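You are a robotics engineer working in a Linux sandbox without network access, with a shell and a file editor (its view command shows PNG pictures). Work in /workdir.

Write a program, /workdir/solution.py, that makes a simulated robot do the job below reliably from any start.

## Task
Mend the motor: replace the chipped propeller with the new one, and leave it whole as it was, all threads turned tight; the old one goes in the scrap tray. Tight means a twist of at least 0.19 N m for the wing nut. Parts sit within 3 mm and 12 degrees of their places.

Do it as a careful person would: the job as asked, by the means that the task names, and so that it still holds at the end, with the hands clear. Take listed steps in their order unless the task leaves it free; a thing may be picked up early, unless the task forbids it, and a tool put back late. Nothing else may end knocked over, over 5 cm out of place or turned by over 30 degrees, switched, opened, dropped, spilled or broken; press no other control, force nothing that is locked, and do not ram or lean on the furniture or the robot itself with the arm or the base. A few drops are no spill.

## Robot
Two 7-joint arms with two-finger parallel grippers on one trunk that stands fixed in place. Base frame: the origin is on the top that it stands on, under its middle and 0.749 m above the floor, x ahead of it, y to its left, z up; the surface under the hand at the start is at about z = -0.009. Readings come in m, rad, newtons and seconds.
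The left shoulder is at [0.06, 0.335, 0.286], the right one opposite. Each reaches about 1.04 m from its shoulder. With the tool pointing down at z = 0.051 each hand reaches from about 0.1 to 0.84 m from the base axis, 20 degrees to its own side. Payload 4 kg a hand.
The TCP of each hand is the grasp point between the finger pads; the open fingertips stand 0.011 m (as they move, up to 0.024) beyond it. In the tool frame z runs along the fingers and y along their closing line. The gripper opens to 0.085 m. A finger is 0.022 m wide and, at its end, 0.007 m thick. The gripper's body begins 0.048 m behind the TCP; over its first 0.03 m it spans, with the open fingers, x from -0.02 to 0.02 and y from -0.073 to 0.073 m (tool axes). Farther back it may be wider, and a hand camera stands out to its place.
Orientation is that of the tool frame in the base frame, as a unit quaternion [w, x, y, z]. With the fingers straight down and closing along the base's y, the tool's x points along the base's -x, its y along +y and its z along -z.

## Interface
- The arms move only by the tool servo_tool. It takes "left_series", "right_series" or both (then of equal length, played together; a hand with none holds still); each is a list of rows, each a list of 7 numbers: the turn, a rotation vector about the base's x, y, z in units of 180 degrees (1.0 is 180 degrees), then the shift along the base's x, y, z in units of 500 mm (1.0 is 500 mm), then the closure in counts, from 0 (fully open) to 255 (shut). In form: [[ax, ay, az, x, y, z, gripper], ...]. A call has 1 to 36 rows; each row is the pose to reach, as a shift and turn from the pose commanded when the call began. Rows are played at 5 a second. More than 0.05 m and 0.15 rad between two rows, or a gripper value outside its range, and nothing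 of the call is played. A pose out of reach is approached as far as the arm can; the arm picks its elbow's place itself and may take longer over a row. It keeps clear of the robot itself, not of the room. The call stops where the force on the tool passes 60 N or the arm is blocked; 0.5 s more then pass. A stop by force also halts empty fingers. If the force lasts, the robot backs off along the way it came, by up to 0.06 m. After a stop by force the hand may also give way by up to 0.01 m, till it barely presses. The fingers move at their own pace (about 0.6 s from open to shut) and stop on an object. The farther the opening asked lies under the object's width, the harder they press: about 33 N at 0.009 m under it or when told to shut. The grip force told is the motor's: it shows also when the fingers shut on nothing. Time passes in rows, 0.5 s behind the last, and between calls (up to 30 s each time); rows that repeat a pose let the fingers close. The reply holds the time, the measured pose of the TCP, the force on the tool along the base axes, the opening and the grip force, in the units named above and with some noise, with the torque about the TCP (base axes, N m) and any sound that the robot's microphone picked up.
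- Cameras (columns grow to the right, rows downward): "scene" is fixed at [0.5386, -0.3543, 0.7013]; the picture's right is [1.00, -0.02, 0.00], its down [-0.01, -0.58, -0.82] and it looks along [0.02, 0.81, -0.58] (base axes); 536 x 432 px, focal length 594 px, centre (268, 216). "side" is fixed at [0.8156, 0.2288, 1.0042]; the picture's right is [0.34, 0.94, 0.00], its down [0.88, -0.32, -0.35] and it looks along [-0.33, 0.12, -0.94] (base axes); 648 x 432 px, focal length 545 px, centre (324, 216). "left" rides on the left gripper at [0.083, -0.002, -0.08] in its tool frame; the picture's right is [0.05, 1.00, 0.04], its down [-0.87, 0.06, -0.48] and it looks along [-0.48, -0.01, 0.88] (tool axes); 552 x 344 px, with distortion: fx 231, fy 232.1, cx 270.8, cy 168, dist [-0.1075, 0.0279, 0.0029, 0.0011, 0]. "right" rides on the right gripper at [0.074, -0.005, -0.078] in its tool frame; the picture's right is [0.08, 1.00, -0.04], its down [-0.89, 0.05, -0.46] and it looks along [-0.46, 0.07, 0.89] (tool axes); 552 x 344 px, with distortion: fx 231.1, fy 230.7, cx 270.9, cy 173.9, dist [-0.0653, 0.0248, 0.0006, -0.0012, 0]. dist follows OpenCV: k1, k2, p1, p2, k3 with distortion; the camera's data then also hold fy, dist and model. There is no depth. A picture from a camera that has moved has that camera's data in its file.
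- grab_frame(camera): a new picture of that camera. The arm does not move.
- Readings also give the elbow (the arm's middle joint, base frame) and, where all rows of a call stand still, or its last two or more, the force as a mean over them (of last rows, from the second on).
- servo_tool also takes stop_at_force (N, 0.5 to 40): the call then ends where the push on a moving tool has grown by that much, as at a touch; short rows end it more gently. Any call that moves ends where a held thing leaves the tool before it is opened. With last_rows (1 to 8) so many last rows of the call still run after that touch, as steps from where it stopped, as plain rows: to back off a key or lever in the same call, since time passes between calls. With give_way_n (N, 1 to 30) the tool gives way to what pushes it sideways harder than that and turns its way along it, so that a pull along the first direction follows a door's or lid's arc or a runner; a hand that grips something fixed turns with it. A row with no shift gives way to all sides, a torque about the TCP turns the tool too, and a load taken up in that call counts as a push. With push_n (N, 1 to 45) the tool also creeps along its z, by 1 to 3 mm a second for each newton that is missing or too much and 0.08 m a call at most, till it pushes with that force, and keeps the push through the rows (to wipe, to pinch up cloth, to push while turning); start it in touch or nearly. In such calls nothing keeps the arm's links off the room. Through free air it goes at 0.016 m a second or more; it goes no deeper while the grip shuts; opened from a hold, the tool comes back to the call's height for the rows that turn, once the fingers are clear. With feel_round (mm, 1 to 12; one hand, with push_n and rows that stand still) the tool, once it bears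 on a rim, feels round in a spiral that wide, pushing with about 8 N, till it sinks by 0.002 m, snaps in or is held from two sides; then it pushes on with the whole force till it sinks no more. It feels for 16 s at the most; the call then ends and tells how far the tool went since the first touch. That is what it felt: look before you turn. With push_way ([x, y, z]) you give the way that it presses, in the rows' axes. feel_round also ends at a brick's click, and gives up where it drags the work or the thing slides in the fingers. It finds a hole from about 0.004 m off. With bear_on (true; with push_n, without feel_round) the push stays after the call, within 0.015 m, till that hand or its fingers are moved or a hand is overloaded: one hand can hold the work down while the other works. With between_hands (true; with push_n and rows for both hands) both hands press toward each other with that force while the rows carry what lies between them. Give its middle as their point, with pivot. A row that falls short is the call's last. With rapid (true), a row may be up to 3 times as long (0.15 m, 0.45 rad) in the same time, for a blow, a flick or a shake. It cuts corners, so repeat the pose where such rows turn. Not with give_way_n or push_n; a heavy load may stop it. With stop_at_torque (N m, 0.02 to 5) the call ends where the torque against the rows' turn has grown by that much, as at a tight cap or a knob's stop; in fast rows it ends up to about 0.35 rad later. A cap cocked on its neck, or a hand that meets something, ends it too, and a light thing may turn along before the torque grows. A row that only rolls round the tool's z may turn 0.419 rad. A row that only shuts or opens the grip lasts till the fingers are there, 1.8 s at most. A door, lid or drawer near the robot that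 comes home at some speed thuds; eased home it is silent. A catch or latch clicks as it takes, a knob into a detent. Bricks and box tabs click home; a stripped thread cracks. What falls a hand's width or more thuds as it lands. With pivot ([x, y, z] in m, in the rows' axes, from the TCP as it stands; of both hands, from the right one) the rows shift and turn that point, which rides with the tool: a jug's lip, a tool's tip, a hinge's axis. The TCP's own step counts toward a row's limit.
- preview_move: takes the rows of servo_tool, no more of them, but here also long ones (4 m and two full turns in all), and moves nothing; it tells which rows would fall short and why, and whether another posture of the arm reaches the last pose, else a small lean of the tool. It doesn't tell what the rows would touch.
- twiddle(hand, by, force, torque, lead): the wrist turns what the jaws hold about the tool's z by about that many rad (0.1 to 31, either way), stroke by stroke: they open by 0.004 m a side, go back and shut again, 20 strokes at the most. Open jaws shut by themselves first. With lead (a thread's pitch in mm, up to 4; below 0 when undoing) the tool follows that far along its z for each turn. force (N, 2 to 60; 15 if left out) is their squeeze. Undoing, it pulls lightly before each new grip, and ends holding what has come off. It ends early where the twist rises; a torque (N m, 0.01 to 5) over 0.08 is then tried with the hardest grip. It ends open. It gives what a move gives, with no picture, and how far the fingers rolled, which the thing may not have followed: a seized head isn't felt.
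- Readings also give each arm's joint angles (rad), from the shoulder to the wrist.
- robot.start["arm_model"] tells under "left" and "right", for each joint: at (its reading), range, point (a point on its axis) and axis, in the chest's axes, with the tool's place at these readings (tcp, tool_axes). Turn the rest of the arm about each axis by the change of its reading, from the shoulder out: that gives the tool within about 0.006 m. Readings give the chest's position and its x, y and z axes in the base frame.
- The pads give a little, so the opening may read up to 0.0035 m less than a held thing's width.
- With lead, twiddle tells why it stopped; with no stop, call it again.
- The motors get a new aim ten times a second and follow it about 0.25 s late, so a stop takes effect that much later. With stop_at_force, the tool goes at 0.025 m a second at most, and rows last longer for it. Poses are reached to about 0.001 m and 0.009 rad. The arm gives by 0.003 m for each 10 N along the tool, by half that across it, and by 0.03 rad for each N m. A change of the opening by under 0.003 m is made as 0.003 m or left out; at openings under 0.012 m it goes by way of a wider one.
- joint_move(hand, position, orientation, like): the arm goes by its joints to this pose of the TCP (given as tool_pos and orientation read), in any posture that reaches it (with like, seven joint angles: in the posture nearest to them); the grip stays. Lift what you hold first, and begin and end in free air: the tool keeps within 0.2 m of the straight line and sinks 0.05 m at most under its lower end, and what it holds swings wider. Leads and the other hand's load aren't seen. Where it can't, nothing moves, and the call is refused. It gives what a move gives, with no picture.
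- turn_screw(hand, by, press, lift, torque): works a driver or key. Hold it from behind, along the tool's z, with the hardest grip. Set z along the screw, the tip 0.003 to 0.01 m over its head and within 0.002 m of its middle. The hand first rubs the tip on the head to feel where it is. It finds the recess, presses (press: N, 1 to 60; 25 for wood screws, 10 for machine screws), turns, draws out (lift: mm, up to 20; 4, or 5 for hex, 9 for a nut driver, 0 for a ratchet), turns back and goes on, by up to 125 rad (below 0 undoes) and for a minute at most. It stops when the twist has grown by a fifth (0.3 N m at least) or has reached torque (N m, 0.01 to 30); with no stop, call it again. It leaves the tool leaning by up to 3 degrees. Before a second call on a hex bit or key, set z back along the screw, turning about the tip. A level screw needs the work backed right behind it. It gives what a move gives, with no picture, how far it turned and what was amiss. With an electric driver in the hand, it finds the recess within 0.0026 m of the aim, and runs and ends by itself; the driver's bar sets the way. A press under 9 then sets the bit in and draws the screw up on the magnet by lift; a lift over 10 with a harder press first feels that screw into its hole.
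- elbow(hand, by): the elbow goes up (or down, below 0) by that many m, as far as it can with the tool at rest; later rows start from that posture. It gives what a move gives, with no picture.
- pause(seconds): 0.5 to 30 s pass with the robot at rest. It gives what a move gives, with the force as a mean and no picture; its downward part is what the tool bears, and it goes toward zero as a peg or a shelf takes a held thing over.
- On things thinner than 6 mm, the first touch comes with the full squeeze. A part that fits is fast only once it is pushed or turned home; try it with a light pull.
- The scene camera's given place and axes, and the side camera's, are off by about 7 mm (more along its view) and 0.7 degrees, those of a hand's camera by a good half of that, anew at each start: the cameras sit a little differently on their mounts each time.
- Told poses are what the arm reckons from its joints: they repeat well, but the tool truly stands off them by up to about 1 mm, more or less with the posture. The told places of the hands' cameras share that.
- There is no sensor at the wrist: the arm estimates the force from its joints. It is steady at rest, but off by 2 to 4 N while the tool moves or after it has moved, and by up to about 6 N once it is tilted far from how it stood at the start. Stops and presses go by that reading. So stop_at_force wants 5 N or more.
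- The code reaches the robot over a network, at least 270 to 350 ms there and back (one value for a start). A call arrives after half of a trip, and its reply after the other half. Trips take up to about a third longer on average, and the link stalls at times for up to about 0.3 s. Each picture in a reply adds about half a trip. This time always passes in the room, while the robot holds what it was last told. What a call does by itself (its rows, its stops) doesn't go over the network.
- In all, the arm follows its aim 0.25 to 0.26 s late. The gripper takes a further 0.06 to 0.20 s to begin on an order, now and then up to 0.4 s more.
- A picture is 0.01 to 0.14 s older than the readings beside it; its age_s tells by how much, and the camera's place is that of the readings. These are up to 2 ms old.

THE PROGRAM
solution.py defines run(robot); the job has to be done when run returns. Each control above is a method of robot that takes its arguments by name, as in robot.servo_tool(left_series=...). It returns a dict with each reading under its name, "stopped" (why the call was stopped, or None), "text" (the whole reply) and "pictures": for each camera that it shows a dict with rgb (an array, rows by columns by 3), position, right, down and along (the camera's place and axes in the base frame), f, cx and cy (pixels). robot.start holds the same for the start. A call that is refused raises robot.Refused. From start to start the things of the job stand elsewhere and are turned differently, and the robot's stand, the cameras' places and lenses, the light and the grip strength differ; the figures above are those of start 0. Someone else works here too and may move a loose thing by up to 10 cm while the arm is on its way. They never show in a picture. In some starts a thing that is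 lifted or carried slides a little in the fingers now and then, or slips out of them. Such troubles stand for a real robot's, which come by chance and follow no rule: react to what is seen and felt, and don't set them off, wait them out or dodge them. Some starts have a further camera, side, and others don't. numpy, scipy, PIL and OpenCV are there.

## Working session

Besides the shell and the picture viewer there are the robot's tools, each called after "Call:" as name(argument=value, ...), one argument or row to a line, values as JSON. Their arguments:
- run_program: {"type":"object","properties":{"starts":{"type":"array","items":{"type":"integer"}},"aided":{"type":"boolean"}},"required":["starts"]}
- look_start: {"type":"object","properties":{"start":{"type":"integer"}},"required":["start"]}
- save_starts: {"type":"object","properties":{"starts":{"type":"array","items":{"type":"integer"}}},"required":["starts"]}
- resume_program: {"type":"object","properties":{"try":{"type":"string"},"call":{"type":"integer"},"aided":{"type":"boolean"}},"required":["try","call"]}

Start 0 reads:
time: 0.0
left_tool_pos: [0.3684, 0.5074, 0.3512]
left_orientation: [0.001, 0.0, 1.0, 0.0]
left_force: [0.0, 0.1, 0.1]
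left_moment: [-0.01, 0.0, 0.0]
left_opening: 0.0852
left_grip_force: 0.1
left_joint angles: [-0.037, 0.105, 0.555, 1.62, -0.058, 1.433, -2.543]
left_elbow: [0.107, 0.3379, 0.704]
right_tool_pos: [0.3752, 0.0348, 0.3047]
right_orientation: [0.0, 0.0, 1.0, 0.0]
right_force: [0.0, 0.0, 0.0]
right_moment: [0.0, 0.02, 0.0]
right_opening: 0.0852
right_grip_force: 0.2
right_joint angles: [0.864, 0.422, 0.012, 1.326, -0.005, 1.393, 2.29]
right_elbow: [0.176, -0.203, 0.67]
chest position: [-0.0, 0.0001, 0.2858]
chest axes: [[1.0, -0.0001, 0.0], [0.0001, 1.0, 0.0], [0.0, 0.0, 1.0]]
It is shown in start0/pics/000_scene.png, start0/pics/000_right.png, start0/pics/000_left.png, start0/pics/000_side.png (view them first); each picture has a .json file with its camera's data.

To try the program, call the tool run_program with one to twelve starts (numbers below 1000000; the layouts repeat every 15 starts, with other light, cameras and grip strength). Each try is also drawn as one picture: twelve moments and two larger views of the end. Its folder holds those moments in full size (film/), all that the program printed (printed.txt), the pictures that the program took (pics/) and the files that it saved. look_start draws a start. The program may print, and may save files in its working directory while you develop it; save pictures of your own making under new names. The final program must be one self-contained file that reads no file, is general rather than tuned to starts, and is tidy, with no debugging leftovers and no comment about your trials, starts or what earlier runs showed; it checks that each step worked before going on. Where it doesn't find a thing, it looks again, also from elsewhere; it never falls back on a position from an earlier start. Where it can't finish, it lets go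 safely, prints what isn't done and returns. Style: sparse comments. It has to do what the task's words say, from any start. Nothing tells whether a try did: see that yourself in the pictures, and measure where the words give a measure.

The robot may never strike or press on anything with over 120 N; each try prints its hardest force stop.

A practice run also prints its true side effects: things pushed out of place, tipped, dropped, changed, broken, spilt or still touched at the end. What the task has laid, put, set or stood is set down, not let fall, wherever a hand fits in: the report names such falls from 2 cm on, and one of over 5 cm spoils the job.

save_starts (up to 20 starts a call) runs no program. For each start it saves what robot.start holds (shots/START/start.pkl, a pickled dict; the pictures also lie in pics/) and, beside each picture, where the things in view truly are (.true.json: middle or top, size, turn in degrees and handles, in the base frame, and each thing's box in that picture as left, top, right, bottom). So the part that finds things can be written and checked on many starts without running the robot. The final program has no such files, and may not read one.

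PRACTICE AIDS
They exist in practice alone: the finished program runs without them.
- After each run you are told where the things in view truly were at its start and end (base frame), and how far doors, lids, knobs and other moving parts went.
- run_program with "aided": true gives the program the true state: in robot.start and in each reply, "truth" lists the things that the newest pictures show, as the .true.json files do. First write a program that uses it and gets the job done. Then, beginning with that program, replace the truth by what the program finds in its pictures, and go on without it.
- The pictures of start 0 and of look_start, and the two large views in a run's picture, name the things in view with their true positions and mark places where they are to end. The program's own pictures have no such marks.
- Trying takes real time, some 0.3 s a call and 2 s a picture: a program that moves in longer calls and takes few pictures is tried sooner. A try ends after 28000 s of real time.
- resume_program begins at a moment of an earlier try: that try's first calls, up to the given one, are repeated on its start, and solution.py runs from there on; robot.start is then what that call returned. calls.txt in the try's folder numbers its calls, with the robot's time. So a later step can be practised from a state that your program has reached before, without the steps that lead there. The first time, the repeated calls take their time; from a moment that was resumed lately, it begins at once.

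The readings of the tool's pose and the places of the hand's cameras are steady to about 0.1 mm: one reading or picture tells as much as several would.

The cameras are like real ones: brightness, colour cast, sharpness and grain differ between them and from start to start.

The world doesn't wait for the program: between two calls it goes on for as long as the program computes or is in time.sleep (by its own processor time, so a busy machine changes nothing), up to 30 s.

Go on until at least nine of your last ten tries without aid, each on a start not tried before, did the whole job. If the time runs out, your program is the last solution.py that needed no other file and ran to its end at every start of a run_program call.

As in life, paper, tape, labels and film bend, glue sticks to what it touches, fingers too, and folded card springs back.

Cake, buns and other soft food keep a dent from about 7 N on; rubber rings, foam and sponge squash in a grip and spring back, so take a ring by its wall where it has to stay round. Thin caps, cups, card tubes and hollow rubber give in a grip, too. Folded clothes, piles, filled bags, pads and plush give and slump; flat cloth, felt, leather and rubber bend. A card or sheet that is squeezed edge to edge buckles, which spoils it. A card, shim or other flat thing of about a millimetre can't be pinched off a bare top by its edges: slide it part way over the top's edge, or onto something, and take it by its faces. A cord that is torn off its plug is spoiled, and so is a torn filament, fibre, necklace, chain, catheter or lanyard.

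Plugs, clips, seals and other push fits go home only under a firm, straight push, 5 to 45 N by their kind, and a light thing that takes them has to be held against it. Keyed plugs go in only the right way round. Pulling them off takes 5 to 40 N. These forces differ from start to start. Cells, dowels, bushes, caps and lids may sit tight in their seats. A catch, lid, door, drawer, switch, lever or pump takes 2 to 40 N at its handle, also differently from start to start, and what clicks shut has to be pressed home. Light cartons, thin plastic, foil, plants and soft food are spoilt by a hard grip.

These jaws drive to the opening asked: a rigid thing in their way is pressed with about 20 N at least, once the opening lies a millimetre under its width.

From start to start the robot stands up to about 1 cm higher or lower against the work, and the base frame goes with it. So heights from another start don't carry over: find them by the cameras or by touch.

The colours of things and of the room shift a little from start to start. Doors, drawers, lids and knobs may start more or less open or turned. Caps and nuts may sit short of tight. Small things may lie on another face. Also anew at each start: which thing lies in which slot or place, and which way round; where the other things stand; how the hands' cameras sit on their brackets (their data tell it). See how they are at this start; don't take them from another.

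```bash
cd /workdir; ls -laR . | head -50; for f in start0/pics/*.json; do echo $f; cat $f; echo; done; nproc; python3 -c "import cv2, scipy, numpy; print(cv2.__version__, scipy.__version__, numpy.__version__)"
```

```text
.:
total 16
drwxr-xr-x  4 agent agent 4096 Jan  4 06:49 .
drwxr-xr-x 22 root  root  4096 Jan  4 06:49 ..
drwxr-xr-x  2 agent agent 4096 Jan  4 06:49 pics
drwxr-xr-x  3 agent agent 4096 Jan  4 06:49 start0

./pics:
total 8
drwxr-xr-x 2 agent agent 4096 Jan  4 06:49 .
drwxr-xr-x 4 agent agent 4096 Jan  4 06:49 ..

./start0:
total 12
drwxr-xr-x 3 agent agent 4096 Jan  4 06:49 .
drwxr-xr-x 4 agent agent 4096 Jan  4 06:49 ..
drwxr-xr-x 2 agent agent 4096 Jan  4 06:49 pics

./start0/pics:
total 1228
drwxr-xr-x 2 agent agent   4096 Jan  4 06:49 .
drwxr-xr-x 3 agent agent   4096 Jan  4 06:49 ..
-rw-r--r-- 1 agent agent    277 Jan  1  1970 000_left.json
-rw-r--r-- 1 agent agent 285219 Jan  1  1970 000_left.png
-rw-r--r-- 1 agent agent    277 Jan  1  1970 000_right.json
-rw-r--r-- 1 agent agent 214329 Jan  1  1970 000_right.png
-rw-r--r-- 1 agent agent    198 Jan  1  1970 000_scene.json
-rw-r--r-- 1 agent agent 302352 Jan  1  1970 000_scene.png
-rw-r--r-- 1 agent agent    197 Jan  1  1970 000_side.json
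-rw-r--r-- 1 agent agent 425211 Jan  1  1970 000_side.png
start0/pics/000_left.json
{"position": [0.2857, 0.5053, 0.4323], "right": [-0.0501, 0.9981, -0.0365], "down": [0.8729, 0.0616, 0.484], "along": [0.4853, -0.0076, -0.8743], "f": 231.0, "cx": 270.8, "cy": 168.0, "fy": 232.1, "dist": [-0.1075, 0.0279, 0.0029, 0.0011, 0], "model": "radial", "age_s": 0.028}
start0/pics/000_right.json
{"position": [0.3014, 0.0299, 0.3838], "right": [-0.0757, 0.9963, 0.0399], "down": [0.8867, 0.0489, 0.4598], "along": [0.4562, 0.0702, -0.8872], "f": 231.1, "cx": 270.9, "cy": 173.9, "fy": 230.7, "dist": [-0.0653, 0.0248, 0.0006, -0.0012, 0], "model": "radial", "age_s": 0.017}
start0/pics/000_scene.json
{"position": [0.5386, -0.3543, 0.7013], "right": [0.9997, -0.0243, 0.0], "down": [-0.0141, -0.5789, -0.8153], "along": [0.0198, 0.815, -0.5791], "f": 593.5, "cx": 268.0, "cy": 216.0, "age_s": 0.016}
start0/pics/000_side.json
{"position": [0.8156, 0.2288, 1.0042], "right": [0.3381, 0.9411, 0.0], "down": [0.8801, -0.3162, -0.3541], "along": [-0.3333, 0.1197, -0.9352], "f": 544.6, "cx": 324.0, "cy": 216.0, "age_s": 0.039}
2
4.12.0 1.16.1 2.3.5
```

View /workdir/start0/pics/000_scene.png

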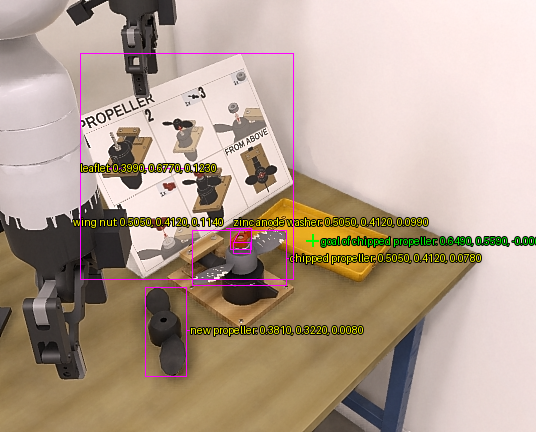

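View /workdir/start0/pics/000_right.png

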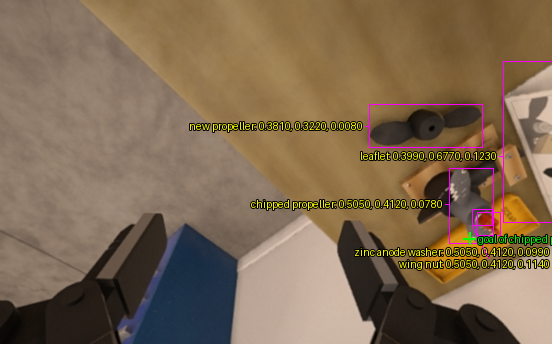

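View /workdir/start0/pics/000_left.png

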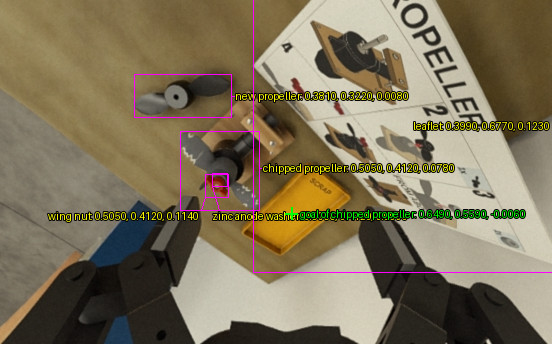

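View /workdir/start0/pics/000_side.png

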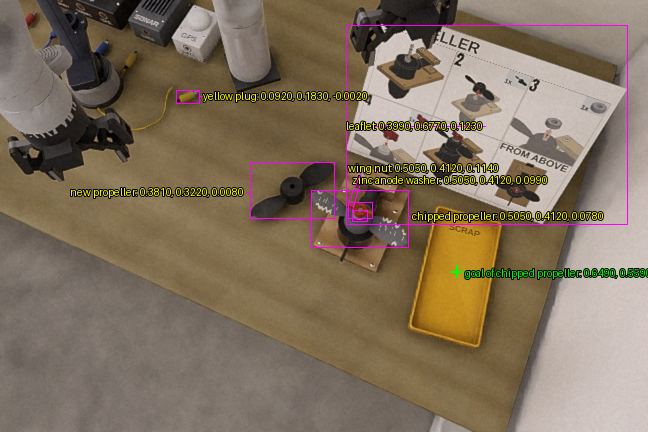

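Call:
save_starts(
  starts=[0,1,2,3,4,5,6,7,8,9,10,11,12,13,14,15,16,17,18,19],
)

```text
shots/0: start.pkl, pics/000_scene.true.json, pics/000_right.true.json, pics/000_left.true.json, pics/000_side.true.json
shots/1: start.pkl, pics/000_scene.true.json, pics/000_right.true.json, pics/000_left.true.json, pics/000_side.true.json
shots/2: start.pkl, pics/000_scene.true.json, pics/000_right.true.json, pics/000_left.true.json, pics/000_side.true.json
shots/3: start.pkl, pics/000_scene.true.json, pics/000_right.true.json, pics/000_left.true.json, pics/000_side.true.json
shots/4: start.pkl, pics/000_scene.true.json, pics/000_right.true.json, pics/000_left.true.json, pics/000_side.true.json
shots/5: start.pkl, pics/000_scene.true.json, pics/000_right.true.json, pics/000_left.true.json, pics/000_side.true.json
shots/6: start.pkl, pics/000_scene.true.json, pics/000_right.true.json, pics/000_left.true.json, pics/000_side.true.json
shots/7: start.pkl, pics/000_scene.true.json, pics/000_right.true.json, pics/000_left.true.json, pics/000_side.true.json
shots/8: start.pkl, pics/000_scene.true.json, pics/000_right.true.json, pics/000_left.true.json, pics/000_side.true.json
shots/9: start.pkl, pics/000_scene.true.json, pics/000_right.true.json, pics/000_left.true.json, pics/000_side.true.json
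shots/10: start.pkl, pics/000_scene.true.json, pics/000_right.true.json, pics/000_left.true.json, pics/000_side.true.json
shots/11: start.pkl, pics/000_scene.true.json, pics/000_right.true.json, pics/000_left.true.json, pics/000_side.true.json
shots/12: start.pkl, pics/000_scene.true.json, pics/000_right.true.json, pics/000_left.true.json, pics/000_side.true.json
shots/13: start.pkl, pics/000_scene.true.json, pics/000_right.true.json, pics/000_left.true.json, pics/000_side.true.json
shots/14: start.pkl, pics/000_scene.true.json, pics/000_right.true.json, pics/000_left.true.json, pics/000_side.true.json
shots/15: start.pkl, pics/000_scene.true.json, pics/000_right.true.json, pics/000_left.true.json, pics/000_side.true.json
shots/16: start.pkl, pics/000_scene.true.json, pics/000_right.true.json, pics/000_left.true.json, pics/000_side.true.json
shots/17: start.pkl, pics/000_scene.true.json, pics/000_right.true.json, pics/000_left.true.json, pics/000_side.true.json
shots/18: start.pkl, pics/000_scene.true.json, pics/000_right.true.json, pics/000_left.true.json, pics/000_side.true.json
shots/19: start.pkl, pics/000_scene.true.json, pics/000_right.true.json, pics/000_left.true.json, pics/000_side.true.json
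```

```bash
cd /workdir; ls -R shots/0 shots/1; cat shots/0/pics/000_scene.true.json; echo; cat shots/0/pics/000_side.true.json; python3 -c "
import pickle
d=pickle.load(open('shots/0/start.pkl','rb'))
for k,v in d.items():
    if k=='pictures':
        for c,p in v.items(): print(c,{a:(b if a!='rgb' else b.shape) for a,b in p.items()})
    else: print(k,':',v)
"
```

```text
shots/0:
pics
start.pkl

shots/0/pics:
000_left.json
000_left.png
000_left.true.json
000_right.json
000_right.png
000_right.true.json
000_scene.json
000_scene.png
000_scene.true.json
000_side.json
000_side.png
000_side.true.json

shots/1:
pics
start.pkl

shots/1/pics:
000_left.json
000_left.png
000_left.true.json
000_right.json
000_right.png
000_right.true.json
000_scene.json
000_scene.png
000_scene.true.json
000_side.json
000_side.png
000_side.true.json
{"time_s": 0.0, "things": [{"name": "new propeller", "centre": [0.381, 0.322, 0.008], "size": [0.196, 0.052, 0.034], "yaw": -70.0, "tilt": 0, "foot_top_z": [-0.009, 0.025], "box": [145, 287, 186, 376]}, {"name": "zinc anode washer", "centre": [0.505, 0.412, 0.099], "size": [0.028, 0.028, 0.009], "yaw": 46.0, "tilt": 0, "foot_top_z": [0.095, 0.104], "box": [233, 242, 250, 253]}, {"name": "wing nut", "centre": [0.505, 0.412, 0.114], "size": [0.044, 0.022, 0.021], "yaw": 46.0, "tilt": 0, "foot_top_z": [0.104, 0.125], "box": [230, 228, 251, 249]}, {"name": "chipped propeller", "centre": [0.505, 0.412, 0.078], "size": [0.196, 0.052, 0.034], "yaw": 46.0, "tilt": 0, "foot_top_z": [0.061, 0.095], "box": [192, 230, 286, 285]}, {"name": "scrap tray", "top": [0.649, 0.559, -0.006], "size": [0.12, 0.24], "yaw": 54.0}, {"name": "leaflet", "centre": [0.399, 0.677, 0.123], "size": [0.42, 0.193, 0.265], "yaw": 47.0, "tilt": 0, "foot_top_z": [-0.009, 0.256], "box":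 [80, 53, 293, 279]}, {"name": "yellow plug", "centre": [0.092, 0.183, -0.002], "size": [0.016, 0.016, 0.042], "yaw": 9.0, "tilt": 90, "foot_top_z": [-0.012, 0.008]}]}
{"time_s": 0.0, "things": [{"name": "new propeller", "centre": [0.381, 0.322, 0.008], "size": [0.196, 0.052, 0.034], "yaw": -70.0, "tilt": 0, "foot_top_z": [-0.009, 0.025], "box": [250, 162, 334, 218]}, {"name": "zinc anode washer", "centre": [0.505, 0.412, 0.099], "size": [0.028, 0.028, 0.009], "yaw": 46.0, "tilt": 0, "foot_top_z": [0.095, 0.104], "box": [352, 210, 367, 221]}, {"name": "wing nut", "centre": [0.505, 0.412, 0.114], "size": [0.044, 0.022, 0.021], "yaw": 46.0, "tilt": 0, "foot_top_z": [0.104, 0.125], "box": [348, 202, 372, 218]}, {"name": "chipped propeller", "centre": [0.505, 0.412, 0.078], "size": [0.196, 0.052, 0.034], "yaw": 46.0, "tilt": 0, "foot_top_z": [0.061, 0.095], "box": [311, 190, 408, 247]}, {"name": "scrap tray", "top": [0.649, 0.559, -0.006], "size": [0.12, 0.24], "yaw": 54.0}, {"name": "leaflet", "centre": [0.399, 0.677, 0.123], "size": [0.42, 0.193, 0.265], "yaw": 47.0, "tilt": 0, "foot_top_z": [-0.009, 0.256], "box": [346, 25, 627, 224]}, {"name": "yellow plug", "centre": [0.092, 0.183, -0.002], "size": [0.016, 0.016, 0.042], "yaw": 9.0, "tilt": 90, "foot_top_z": [-0.012, 0.008], "box": [176, 90, 199, 103]}]}stopped : None
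text : time: 0.0
left_tool_pos: [0.3684, 0.5074, 0.3512]
left_orientation: [0.001, 0.0, 1.0, 0.0]
left_force: [0.0, 0.1, 0.1]
left_moment: [-0.01, 0.0, 0.0]
left_opening: 0.0852
left_grip_force: 0.1
left_joint angles: [-0.037, 0.105, 0.555, 1.62, -0.058, 1.433, -2.543]
left_elbow: [0.107, 0.3379, 0.704]
right_tool_pos: [0.3752, 0.0348, 0.3047]
right_orientation: [0.0, 0.0, 1.0, 0.0]
right_force: [0.0, 0.0, 0.0]
right_moment: [0.0, 0.02, 0.0]
right_opening: 0.0852
right_grip_force: 0.2
right_joint angles: [0.864, 0.422, 0.012, 1.326, -0.005, 1.393, 2.29]
right_elbow: [0.176, -0.203, 0.67]
chest position: [-0.0, 0.0001, 0.2858]
chest axes: [[1.0, -0.0001, 0.0], [0.0001, 1.0, 0.0], [0.0, 0.0, 1.0]]
time : 0.0
left_tool_pos : [0.3684, 0.5074, 0.3512]
left_orientation : [0.001, 0.0, 1.0, 0.0]
left_force : [0.0, 0.1, 0.1]
left_moment : [-0.01, 0.0, 0.0]
left_opening : 0.0852
left_grip_force : 0.1
left_joint angles : [-0.037, 0.105, 0.555, 1.62, -0.058, 1.433, -2.543]
left_elbow : [0.107, 0.3379, 0.704]
right_tool_pos : [0.3752, 0.0348, 0.3047]
right_orientation : [0.0, 0.0, 1.0, 0.0]
right_force : [0.0, 0.0, 0.0]
right_moment : [0.0, 0.02, 0.0]
right_opening : 0.0852
right_grip_force : 0.2
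right_joint angles : [0.864, 0.422, 0.012, 1.326, -0.005, 1.393, 2.29]
right_elbow : [0.176, -0.203, 0.67]
chest position : [-0.0, 0.0001, 0.2858]
chest axes : [[1.0, -0.0001, 0.0], [0.0001, 1.0, 0.0], [0.0, 0.0, 1.0]]
scene {'position': array([ 0.5386, -0.3543,  0.7013]), 'right': array([ 0.9997, -0.0243,  0.    ]), 'down': array([-0.0141, -0.5789, -0.8153]), 'along': array([ 0.0198,  0.815 , -0.5791]), 'f': 593.5, 'cx': 268.0, 'cy': 216.0, 'age_s': 0.016, 'rgb': (432, 536, 3)}
right {'position': array([0.3014, 0.0299, 0.3838]), 'right': array([-0.0757,  0.9963,  0.0399]), 'down': array([0.8867, 0.0489, 0.4598]), 'along': array([ 0.4562,  0.0702, -0.8872]), 'f': 231.1, 'cx': 270.9, 'cy': 173.9, 'fy': 230.7, 'dist': array([-0.0653,  0.0248,  0.0006, -0.0012,  0.    ]), 'model': 'radial', 'age_s': 0.017, 'rgb': (344, 552, 3)}
left {'position': array([0.2857, 0.5053, 0.4323]), 'right': array([-0.0501,  0.9981, -0.0365]), 'down': array([0.8729, 0.0616, 0.484 ]), 'along': array([ 0.4853, -0.0076, -0.8743]), 'f': 231.0, 'cx': 270.8, 'cy': 168.0, 'fy': 232.1, 'dist': array([-0.1075,  0.0279,  0.0029,  0.0011,  0.    ]), 'model': 'radial', 'age_s': 0.028, 'rgb': (344, 552, 3)}
side {'position': array([0.8156, 0.2288, 1.0042]), 'right': array([0.3381, 0.9411, 0.    ]), 'down': array([ 0.8801, -0.3162, -0.3541]), 'along': array([-0.3333,  0.1197, -0.9352]), 'f': 544.6, 'cx': 324.0, 'cy': 216.0, 'age_s': 0.039, 'rgb': (432, 648, 3)}
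arm_model : {'left': {'at': [-0.037, 0.1042, 0.55571, 1.61897, -0.05672, 1.43344, -2.54329], 'range': [[-3.05433, 3.05433], [-2.19911, 2.19911], [-3.05433, 3.05433], [0.03491, 2.53073], [-3.05433, 3.05433], [-2.04204, 2.04204], [-3.05433, 3.05433]], 'point': [[0.06, 0.33, -0.1283], [0.0598, 0.3354, 0.0], [0.0814, 0.3426, 0.2093], [0.1068, 0.3381, 0.4182], [0.281, 0.449, 0.3894], [0.3679, 0.508, 0.375], [0.3682, 0.5077, 0.2076]], 'axis': [[0.0, 0.0, -1.0], [-0.037, 0.9993, 0.0], [0.1039, 0.0038, 0.9946], [-0.5558, 0.8295, 0.0549], [0.8188, 0.5577, -0.1361], [-0.5631, 0.8264, -0.0014], [0.0015, -0.0007, -1.0]], 'slides': [False, False, False, False, False, False, False], 'tcp': [0.3684, 0.5076, 0.0655], 'tool_axes': [[-1.0, 0.0002, -0.0015], [0.0002, 1.0, -0.0007], [0.0015, -0.0007, -1.0]]}, 'right': {'at': [0.86359, 0.4215, 0.01239, 1.32628, -0.00471, 1.39312, 2.28952], 'range': [[-3.05433, 3.05433], [-2.19911, 2.19911], [-3.05433, 3.05433], [0.03491, 2.53073], [-3.05433, 3.05433], [-2.04204, 2.04204], [-3.05433, 3.05433]], 'point': [[0.06, -0.33, -0.1283], [0.0641, -0.3335, 0.0], [0.1249, -0.2722, 0.192], [0.176, -0.2025, 0.3839], [0.3064, -0.044, 0.3472], [0.3749, 0.0345, 0.3285], [0.3749, 0.0347, 0.1611]], 'axis': [[0.0, 0.0, 1.0], [-0.7602, 0.6497, 0.0], [-0.2658, -0.3111, -0.9125], [-0.7528, 0.6582, -0.0051], [-0.6486, -0.7405, 0.1761], [-0.7523, 0.6588, -0.0005], [-0.0008, -0.0001, 1.0]], 'slides': [False, False, False, False, False, False, False], 'tcp': [0.375, 0.0347, 0.019], 'tool_axes': [[-1.0, 0.0005, -0.0008], [0.0005, 1.0, 0.0002], [0.0008, 0.0001, -1.0]]}}
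```

```bash
cd /workdir; cat > summ.py <<'E'
import json,glob,pickle,sys
import numpy as np
for s in range(20):
    d=pickle.load(open(f'shots/{s}/start.pkl','rb'))
    th={}
    for f in glob.glob(f'shots/{s}/pics/*.true.json'):
        for t in json.load(open(f))['things']: th[t['name']]=t
    print('==',s,list(d['pictures']),'L',d['left_tool_pos'],d['left_orientation'],'R',d['right_tool_pos'],d['right_orientation'], 'scene',d['pictures']['scene']['position'])
    for n,t in th.items():
        print('   ',n,t.get('centre',t.get('top')),t['size'],t['yaw'],t.get('tilt'),t.get('foot_top_z'))
E
python3 summ.py
```

```text
== 0 ['scene', 'right', 'left', 'side'] L [0.3684, 0.5074, 0.3512] [0.001, 0.0, 1.0, 0.0] R [0.3752, 0.0348, 0.3047] [0.0, 0.0, 1.0, 0.0] scene [ 0.5386 -0.3543  0.7013]
    new propeller [0.381, 0.322, 0.008] [0.196, 0.052, 0.034] -70.0 0 [-0.009, 0.025]
    zinc anode washer [0.505, 0.412, 0.099] [0.028, 0.028, 0.009] 46.0 0 [0.095, 0.104]
    wing nut [0.505, 0.412, 0.114] [0.044, 0.022, 0.021] 46.0 0 [0.104, 0.125]
    chipped propeller [0.505, 0.412, 0.078] [0.196, 0.052, 0.034] 46.0 0 [0.061, 0.095]
    scrap tray [0.649, 0.559, -0.006] [0.12, 0.24] 54.0 None None
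    leaflet [0.399, 0.677, 0.123] [0.42, 0.193, 0.265] 47.0 0 [-0.009, 0.256]
    yellow plug [0.092, 0.183, -0.002] [0.016, 0.016, 0.042] 9.0 90 [-0.012, 0.008]
== 1 ['scene', 'right', 'left', 'side'] L [0.391, 0.5855, 0.3462] [0.0, 0.0, 1.0, 0.0] R [0.3759, 0.0187, 0.2815] [0.001, -0.001, 1.0, 0.001] scene [ 0.5491 -0.6764  0.8687]
    new propeller [0.288, 0.158, 0.009] [0.196, 0.052, 0.034] -179.0 0 [-0.008, 0.026]
    zinc anode washer [0.444, 0.307, 0.1] [0.028, 0.028, 0.009] 44.0 0 [0.096, 0.105]
    wing nut [0.444, 0.307, 0.117] [0.044, 0.022, 0.021] -48.0 0 [0.106, 0.127]
    chipped propeller [0.444, 0.307, 0.079] [0.196, 0.052, 0.034] 44.0 0 [0.062, 0.096]
    scrap tray [0.601, 0.43, 0.003] [0.13, 0.25, 0.022] 26.0 0 [-0.008, 0.014]
    leaflet [0.257, 0.589, 0.124] [0.42, 0.193, 0.265] 49.0 0 [-0.008, 0.257]
== 2 ['scene', 'right', 'left', 'side'] L [0.3537, 0.5181, 0.3603] [0.0, 0.0, 1.0, 0.001] R [0.3686, 0.0733, 0.3614] [0.0, -0.001, 1.0, 0.0] scene [-0.3153 -0.2453  0.8497]
    new propeller [0.257, 0.358, 0.008] [0.196, 0.052, 0.034] 137.0 0 [-0.009, 0.025]
    zinc anode washer [0.467, 0.462, 0.1] [0.028, 0.028, 0.009] 50.0 0 [0.095, 0.104]
    wing nut [0.467, 0.462, 0.118] [0.044, 0.022, 0.021] -19.0 0 [0.107, 0.128]
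    chipped propeller [0.467, 0.462, 0.078] [0.196, 0.052, 0.034] 50.0 0 [0.061, 0.095]
    scrap tray [0.575, 0.6, 0.002] [0.13, 0.25, 0.022] 31.0 0 [-0.009, 0.013]
    leaflet [0.225, 0.701, 0.124] [0.42, 0.193, 0.265] 56.0 0 [-0.009, 0.257]
== 3 ['scene', 'right', 'left', 'side'] L [0.4191, 0.4402, 0.3558] [0.0, 0.0, 1.0, 0.0] R [0.3705, 0.0632, 0.3488] [0.0, 0.0, 1.0, 0.0] scene [0.3048 0.8014 0.8858]
    new propeller [0.281, 0.29, 0.011] [0.196, 0.052, 0.034] -41.0 0 [-0.006, 0.028]
    zinc anode washer [0.5, 0.37, 0.103] [0.028, 0.028, 0.009] 44.0 0 [0.098, 0.107]
    wing nut [0.5, 0.37, 0.118] [0.044, 0.022, 0.021] 44.0 0 [0.108, 0.129]
    chipped propeller [0.5, 0.37, 0.081] [0.196, 0.052, 0.034] 44.0 0 [0.064, 0.098]
    scrap tray [0.621, 0.512, 0.005] [0.13, 0.25, 0.022] 33.0 0 [-0.006, 0.016]
    leaflet [0.36, 0.656, 0.127] [0.42, 0.193, 0.265] 31.0 0 [-0.006, 0.26]
== 4 ['scene', 'right', 'left', 'side'] L [0.4252, 0.6206, 0.3328] [0.0, 0.0, 1.0, 0.0] R [0.3765, 0.001, 0.3456] [0.001, 0.0, 1.0, 0.0] scene [ 0.5281 -0.6913  0.977 ]
    new propeller [0.478, 0.155, 0.01] [0.196, 0.052, 0.034] -42.0 0 [-0.007, 0.027]
    zinc anode washer [0.531, 0.378, 0.101] [0.028, 0.028, 0.009] 43.0 0 [0.097, 0.106]
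    wing nut [0.531, 0.378, 0.117] [0.044, 0.022, 0.021] -139.0 0 [0.107, 0.128]
    chipped propeller [0.531, 0.378, 0.08] [0.196, 0.052, 0.034] 43.0 0 [0.063, 0.097]
    scrap tray [0.667, 0.496, 0.004] [0.13, 0.25, 0.022] 50.0 0 [-0.007, 0.015]
    leaflet [0.368, 0.677, 0.126] [0.42, 0.193, 0.265] 45.0 0 [-0.007, 0.258]
== 5 ['scene', 'right', 'left', 'side'] L [0.3608, 0.5159, 0.3367] [0.0, 0.0, 1.0, 0.0] R [0.3757, 0.0151, 0.3496] [0.0, 0.0, 1.0, 0.0] scene [ 0.0357 -0.2621  0.6364]
    new propeller [0.423, 0.225, 0.012] [0.196, 0.052, 0.034] -171.0 0 [-0.005, 0.029]
    zinc anode washer [0.467, 0.446, 0.104] [0.028, 0.028, 0.009] 52.0 0 [0.099, 0.108]
    wing nut [0.467, 0.446, 0.119] [0.044, 0.022, 0.021] 52.0 0 [0.109, 0.13]
    chipped propeller [0.467, 0.446, 0.082] [0.196, 0.052, 0.034] 52.0 0 [0.065, 0.099]
    scrap tray [0.595, 0.594, 0.006] [0.13, 0.25, 0.022] 60.0 0 [-0.005, 0.017]
    leaflet [0.231, 0.627, 0.128] [0.42, 0.193, 0.265] 38.0 0 [-0.005, 0.261]
== 6 ['scene', 'right', 'left', 'side'] L [0.4582, -0.043, 0.4091] [0.001, 0.0, 1.0, -0.001] R [0.0611, -0.6757, 0.33] [-0.001, 0.001, 1.0, 0.001] scene [0.6269 0.0702 0.9066]
    new propeller [0.244, -0.322, 0.016] [0.196, 0.052, 0.034] 113.0 0 [-0.001, 0.033]
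    zinc anode washer [0.209, -0.601, 0.108] [0.028, 0.028, 0.009] -88.0 0 [0.103, 0.112]
    wing nut [0.209, -0.601, 0.126] [0.044, 0.022, 0.021] -119.0 0 [0.115, 0.136]
    chipped propeller [0.209, -0.601, 0.086] [0.196, 0.052, 0.034] -88.0 0 [0.069, 0.103]
    scrap tray [0.214, -0.81, 0.01] [0.13, 0.25, 0.022] -96.0 0 [-0.001, 0.021]
    yellow plug [0.396, -0.123, 0.007] [0.016, 0.016, 0.042] -133.0 90 [-0.003, 0.017]
== 7 ['scene', 'right', 'left', 'side'] L [0.3763, 0.5244, 0.3285] [0.0, 0.0, 1.0, 0.0] R [0.3736, 0.0437, 0.2845] [0.0, 0.0, 1.0, 0.0] scene [-0.1874 -0.2245  1.0711]
    new propeller [0.492, 0.188, 0.012] [0.196, 0.052, 0.034] -152.0 0 [-0.005, 0.029]
    zinc anode washer [0.468, 0.384, 0.104] [0.028, 0.028, 0.009] 47.0 0 [0.099, 0.108]
    wing nut [0.468, 0.384, 0.119] [0.044, 0.022, 0.021] 47.0 0 [0.109, 0.13]
    chipped propeller [0.468, 0.384, 0.082] [0.196, 0.052, 0.034] 47.0 0 [0.065, 0.099]
    scrap tray [0.585, 0.554, 0.006] [0.13, 0.25, 0.022] 60.0 0 [-0.005, 0.017]
    leaflet [0.315, 0.633, 0.128] [0.42, 0.193, 0.265] 57.0 0 [-0.005, 0.261]
    yellow plug [0.071, 0.143, 0.003] [0.016, 0.016, 0.042] 106.0 90 [-0.007, 0.013]
== 8 ['scene', 'right', 'left', 'side'] L [0.3647, 0.5096, 0.3893] [0.001, -0.001, 1.0, -0.001] R [0.374, 0.0401, 0.3321] [0.0, 0.0, 1.0, 0.001] scene [-0.1204 -0.1657  1.0999]
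    new propeller [0.339, 0.211, 0.009] [0.196, 0.052, 0.034] 15.0 0 [-0.008, 0.026]
    zinc anode washer [0.499, 0.415, 0.1] [0.028, 0.028, 0.009] 48.0 0 [0.096, 0.105]
    wing nut [0.499, 0.415, 0.118] [0.044, 0.022, 0.021] -72.0 0 [0.107, 0.128]
    chipped propeller [0.499, 0.415, 0.079] [0.196, 0.052, 0.034] 48.0 0 [0.062, 0.096]
    scrap tray [0.607, 0.558, -0.005] [0.12, 0.24] 53.0 None None
    leaflet [0.21, 0.585, 0.124] [0.42, 0.193, 0.265] 54.0 0 [-0.008, 0.257]
== 9 ['scene', 'right', 'left', 'side'] L [0.409, 0.4761, 0.343] [0.0, -0.001, 1.0, 0.0] R [0.3762, 0.0048, 0.2845] [0.0, 0.0, 1.0, 0.0] scene [0.9065 0.233  0.8731]
    new propeller [0.247, 0.198, 0.012] [0.196, 0.052, 0.034] 92.0 0 [-0.005, 0.029]
    zinc anode washer [0.437, 0.33, 0.104] [0.028, 0.028, 0.009] 47.0 0 [0.099, 0.108]
    wing nut [0.437, 0.33, 0.121] [0.044, 0.022, 0.021] 86.0 0 [0.11, 0.131]
    chipped propeller [0.437, 0.33, 0.082] [0.196, 0.052, 0.034] 47.0 0 [0.065, 0.099]
    scrap tray [0.554, 0.49, 0.006] [0.13, 0.25, 0.022] 31.0 0 [-0.005, 0.017]
    leaflet [0.228, 0.601, 0.128] [0.42, 0.193, 0.265] 30.0 0 [-0.005, 0.261]
== 10 ['scene', 'right', 'left', 'side'] L [0.4161, 0.4694, 0.3373] [0.0, 0.0, 1.0, 0.0] R [0.3737, 0.0429, 0.3343] [-0.001, 0.0, 1.0, 0.001] scene [ 0.4647 -0.3638  1.1558]
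    new propeller [0.252, 0.343, 0.007] [0.196, 0.052, 0.034] -7.0 0 [-0.01, 0.024]
    zinc anode washer [0.484, 0.414, 0.099] [0.028, 0.028, 0.009] 49.0 0 [0.094, 0.103]
    wing nut [0.484, 0.414, 0.114] [0.044, 0.022, 0.021] 49.0 0 [0.104, 0.125]
    chipped propeller [0.484, 0.414, 0.077] [0.196, 0.052, 0.034] 49.0 0 [0.06, 0.094]
    scrap tray [0.604, 0.547, 0.001] [0.13, 0.25, 0.022] 43.0 0 [-0.01, 0.012]
    leaflet [0.36, 0.69, 0.123] [0.42, 0.193, 0.265] 52.0 0 [-0.01, 0.256]
== 11 ['scene', 'right', 'left', 'side'] L [0.4584, -0.0371, 0.389] [0.001, -0.001, 1.0, -0.001] R [0.4324, -0.5354, 0.3722] [-0.001, 0.0, 1.0, -0.001] scene [-0.1652  0.1791  0.8057]
    new propeller [0.158, -0.123, 0.015] [0.196, 0.052, 0.034] 176.0 0 [-0.002, 0.032]
    zinc anode washer [0.23, -0.372, 0.107] [0.028, 0.028, 0.009] -84.0 0 [0.102, 0.111]
    wing nut [0.23, -0.372, 0.122] [0.044, 0.022, 0.021] -84.0 0 [0.112, 0.133]
    chipped propeller [0.23, -0.372, 0.085] [0.196, 0.052, 0.034] -84.0 0 [0.068, 0.102]
    scrap tray [0.275, -0.565, 0.009] [0.13, 0.25, 0.022] -93.0 0 [-0.002, 0.02]
    leaflet [0.516, -0.246, 0.131] [0.42, 0.193, 0.265] -80.0 0 [-0.002, 0.264]
    yellow plug [0.367, 0.099, 0.006] [0.016, 0.016, 0.042] -104.0 90 [-0.004, 0.016]
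== 12 ['scene', 'right', 'left', 'side'] L [0.3922, 0.4889, 0.3589] [0.001, 0.0, 1.0, 0.0] R [0.3748, 0.0234, 0.2829] [-0.001, 0.0, 1.0, 0.0] scene [-0.1256 -0.1106  0.6234]
    new propeller [0.289, 0.248, 0.011] [0.196, 0.052, 0.034] -62.0 0 [-0.006, 0.028]
    zinc anode washer [0.429, 0.416, 0.103] [0.028, 0.028, 0.009] 51.0 0 [0.098, 0.107]
    wing nut [0.429, 0.416, 0.12] [0.044, 0.022, 0.021] -42.0 0 [0.11, 0.131]
    chipped propeller [0.429, 0.416, 0.081] [0.196, 0.052, 0.034] 51.0 0 [0.064, 0.098]
    scrap tray [0.548, 0.584, 0.005] [0.13, 0.25, 0.022] 38.0 0 [-0.006, 0.016]
    leaflet [0.175, 0.644, 0.127] [0.42, 0.193, 0.265] 49.0 0 [-0.006, 0.259]
== 13 ['scene', 'right', 'left', 'side'] L [0.407, 0.5215, 0.3544] [0.001, 0.0, 1.0, 0.0] R [0.3749, 0.0324, 0.2808] [0.001, 0.0, 1.0, 0.0] scene [ 0.5185 -0.2138  0.8505]
    new propeller [0.35, 0.271, 0.008] [0.196, 0.052, 0.034] -32.0 0 [-0.009, 0.025]
    zinc anode washer [0.512, 0.374, 0.1] [0.028, 0.028, 0.009] 45.0 0 [0.095, 0.104]
    wing nut [0.512, 0.374, 0.115] [0.044, 0.022, 0.021] 45.0 0 [0.105, 0.126]
    chipped propeller [0.512, 0.374, 0.078] [0.196, 0.052, 0.034] 45.0 0 [0.061, 0.095]
    scrap tray [0.64, 0.497, 0.002] [0.13, 0.25, 0.022] 52.0 0 [-0.009, 0.013]
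    leaflet [0.309, 0.563, 0.124] [0.42, 0.193, 0.265] 50.0 0 [-0.009, 0.257]
    yellow plug [0.091, 0.188, -0.001] [0.016, 0.016, 0.042] 27.0 90 [-0.011, 0.009]
== 14 ['scene', 'right', 'left', 'side'] L [0.3859, 0.5335, 0.3879] [0.001, 0.0, 1.0, 0.001] R [0.3761, 0.018, 0.3236] [0.001, 0.0, 1.0, 0.0] scene [-0.0937  0.0916  0.7702]
    new propeller [0.305, 0.239, 0.01] [0.196, 0.052, 0.034] 150.0 0 [-0.007, 0.027]
    zinc anode washer [0.523, 0.398, 0.101] [0.028, 0.028, 0.009] 44.0 0 [0.097, 0.106]
    wing nut [0.523, 0.398, 0.117] [0.044, 0.022, 0.021] 44.0 0 [0.106, 0.127]
    chipped propeller [0.523, 0.398, 0.08] [0.196, 0.052, 0.034] 44.0 0 [0.063, 0.097]
    scrap tray [0.664, 0.549, -0.004] [0.12, 0.24] 52.0 None None
    leaflet [0.288, 0.587, 0.125] [0.42, 0.193, 0.265] 35.0 0 [-0.007, 0.258]
== 15 ['scene', 'right', 'left', 'side'] L [0.3667, 0.4504, 0.3477] [0.001, 0.002, 1.0, 0.001] R [0.371, 0.0597, 0.3225] [0.0, 0.0, 1.0, -0.001] scene [ 0.0821 -0.1537  0.7424]
    new propeller [0.381, 0.322, 0.008] [0.196, 0.052, 0.034] -70.0 0 [-0.009, 0.025]
    zinc anode washer [0.505, 0.412, 0.099] [0.028, 0.028, 0.009] 46.0 0 [0.095, 0.104]
    wing nut [0.505, 0.412, 0.114] [0.044, 0.022, 0.021] 46.0 0 [0.104, 0.125]
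    chipped propeller [0.505, 0.412, 0.078] [0.196, 0.052, 0.034] 46.0 0 [0.061, 0.095]
    scrap tray [0.649, 0.559, -0.006] [0.12, 0.24] 54.0 None None
    leaflet [0.399, 0.677, 0.123] [0.42, 0.193, 0.265] 47.0 0 [-0.009, 0.256]
    yellow plug [0.092, 0.183, -0.002] [0.016, 0.016, 0.042] 9.0 90 [-0.012, 0.008]
== 16 ['scene', 'right', 'left', 'side'] L [0.4346, 0.6144, 0.3171] [0.0, 0.0, 1.0, 0.0] R [0.3761, 0.0159, 0.3262] [0.0, 0.0, 1.0, 0.0] scene [ 0.5052 -0.8935  1.2463]
    new propeller [0.288, 0.158, 0.009] [0.196, 0.052, 0.034] -179.0 0 [-0.008, 0.026]
    zinc anode washer [0.444, 0.307, 0.1] [0.028, 0.028, 0.009] 44.0 0 [0.096, 0.105]
    wing nut [0.444, 0.307, 0.117] [0.044, 0.022, 0.021] -48.0 0 [0.106, 0.127]
    chipped propeller [0.444, 0.307, 0.079] [0.196, 0.052, 0.034] 44.0 0 [0.062, 0.096]
    scrap tray [0.601, 0.43, 0.003] [0.13, 0.25, 0.022] 26.0 0 [-0.008, 0.014]
    leaflet [0.257, 0.589, 0.124] [0.42, 0.193, 0.265] 49.0 0 [-0.008, 0.257]
== 17 ['scene', 'right', 'left', 'side'] L [0.3869, 0.5065, 0.3057] [0.001, 0.0, 1.0, 0.001] R [0.3726, 0.0523, 0.2805] [0.0, 0.0, 1.0, 0.0] scene [ 0.0064 -0.2625  1.0981]
    new propeller [0.257, 0.358, 0.008] [0.196, 0.052, 0.034] 137.0 0 [-0.009, 0.025]
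    zinc anode washer [0.467, 0.462, 0.1] [0.028, 0.028, 0.009] 50.0 0 [0.095, 0.104]
    wing nut [0.467, 0.462, 0.118] [0.044, 0.022, 0.021] -19.0 0 [0.107, 0.128]
    chipped propeller [0.467, 0.462, 0.078] [0.196, 0.052, 0.034] 50.0 0 [0.061, 0.095]
    scrap tray [0.575, 0.6, 0.002] [0.13, 0.25, 0.022] 31.0 0 [-0.009, 0.013]
    leaflet [0.225, 0.701, 0.124] [0.42, 0.193, 0.265] 56.0 0 [-0.009, 0.257]
== 18 ['scene', 'right', 'left', 'side'] L [0.4532, 0.4782, 0.3083] [0.0, 0.001, 1.0, 0.0] R [0.373, 0.0484, 0.2836] [0.0, 0.001, 1.0, 0.0] scene [ 0.223  -0.0992  0.8589]
    new propeller [0.281, 0.29, 0.011] [0.196, 0.052, 0.034] -41.0 0 [-0.006, 0.028]
    zinc anode washer [0.5, 0.37, 0.103] [0.028, 0.028, 0.009] 44.0 0 [0.098, 0.107]
    wing nut [0.5, 0.37, 0.118] [0.044, 0.022, 0.021] 44.0 0 [0.108, 0.129]
    chipped propeller [0.5, 0.37, 0.081] [0.196, 0.052, 0.034] 44.0 0 [0.064, 0.098]
    scrap tray [0.621, 0.512, 0.005] [0.13, 0.25, 0.022] 33.0 0 [-0.006, 0.016]
    leaflet [0.36, 0.656, 0.127] [0.42, 0.193, 0.265] 31.0 0 [-0.006, 0.26]
    yellow plug [0.066, 0.166, 0.002] [0.016, 0.016, 0.042] 86.0 90 [-0.008, 0.012]
== 19 ['scene', 'right', 'left', 'side'] L [0.4036, 0.599, 0.3272] [0.0, 0.0, 1.0, 0.0] R [0.3761, 0.0132, 0.3239] [0.0, 0.0, 1.0, 0.0] scene [ 0.5367 -0.3904  0.7859]
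    new propeller [0.478, 0.155, 0.01] [0.196, 0.052, 0.034] -42.0 0 [-0.007, 0.027]
    zinc anode washer [0.531, 0.378, 0.101] [0.028, 0.028, 0.009] 43.0 0 [0.097, 0.106]
    wing nut [0.531, 0.378, 0.117] [0.044, 0.022, 0.021] -139.0 0 [0.107, 0.128]
    chipped propeller [0.531, 0.378, 0.08] [0.196, 0.052, 0.034] 43.0 0 [0.063, 0.097]
    scrap tray [0.667, 0.496, 0.004] [0.13, 0.25, 0.022] 50.0 0 [-0.007, 0.015]
    leaflet [0.368, 0.677, 0.126] [0.42, 0.193, 0.265] 45.0 0 [-0.007, 0.258]
    yellow plug [0.111, 0.157, 0.001] [0.016, 0.016, 0.042] 62.0 90 [-0.009, 0.01]
```

```bash
cd /workdir; mkdir -p v; python3 -c "
from PIL import Image
import os
for cam in ['scene','left','right','side']:
  for part in range(2):
    ims=[]
    for s in range(part*9,part*9+9):
        p=f'shots/{s}/pics/000_{cam}.png'
        ims.append(Image.open(p) if os.path.exists(p) else Image.new('RGB',(10,10)))
    w=max(i.width for i in ims);h=max(i.height for i in ims)
    M=Image.new('RGB',(3*w,3*h))
    for i,im in enumerate(ims): M.paste(im,((i%3)*w,(i//3)*h))
    M.save(f'v/m_{cam}{part}.png')
"
```

```text
(no output)
```

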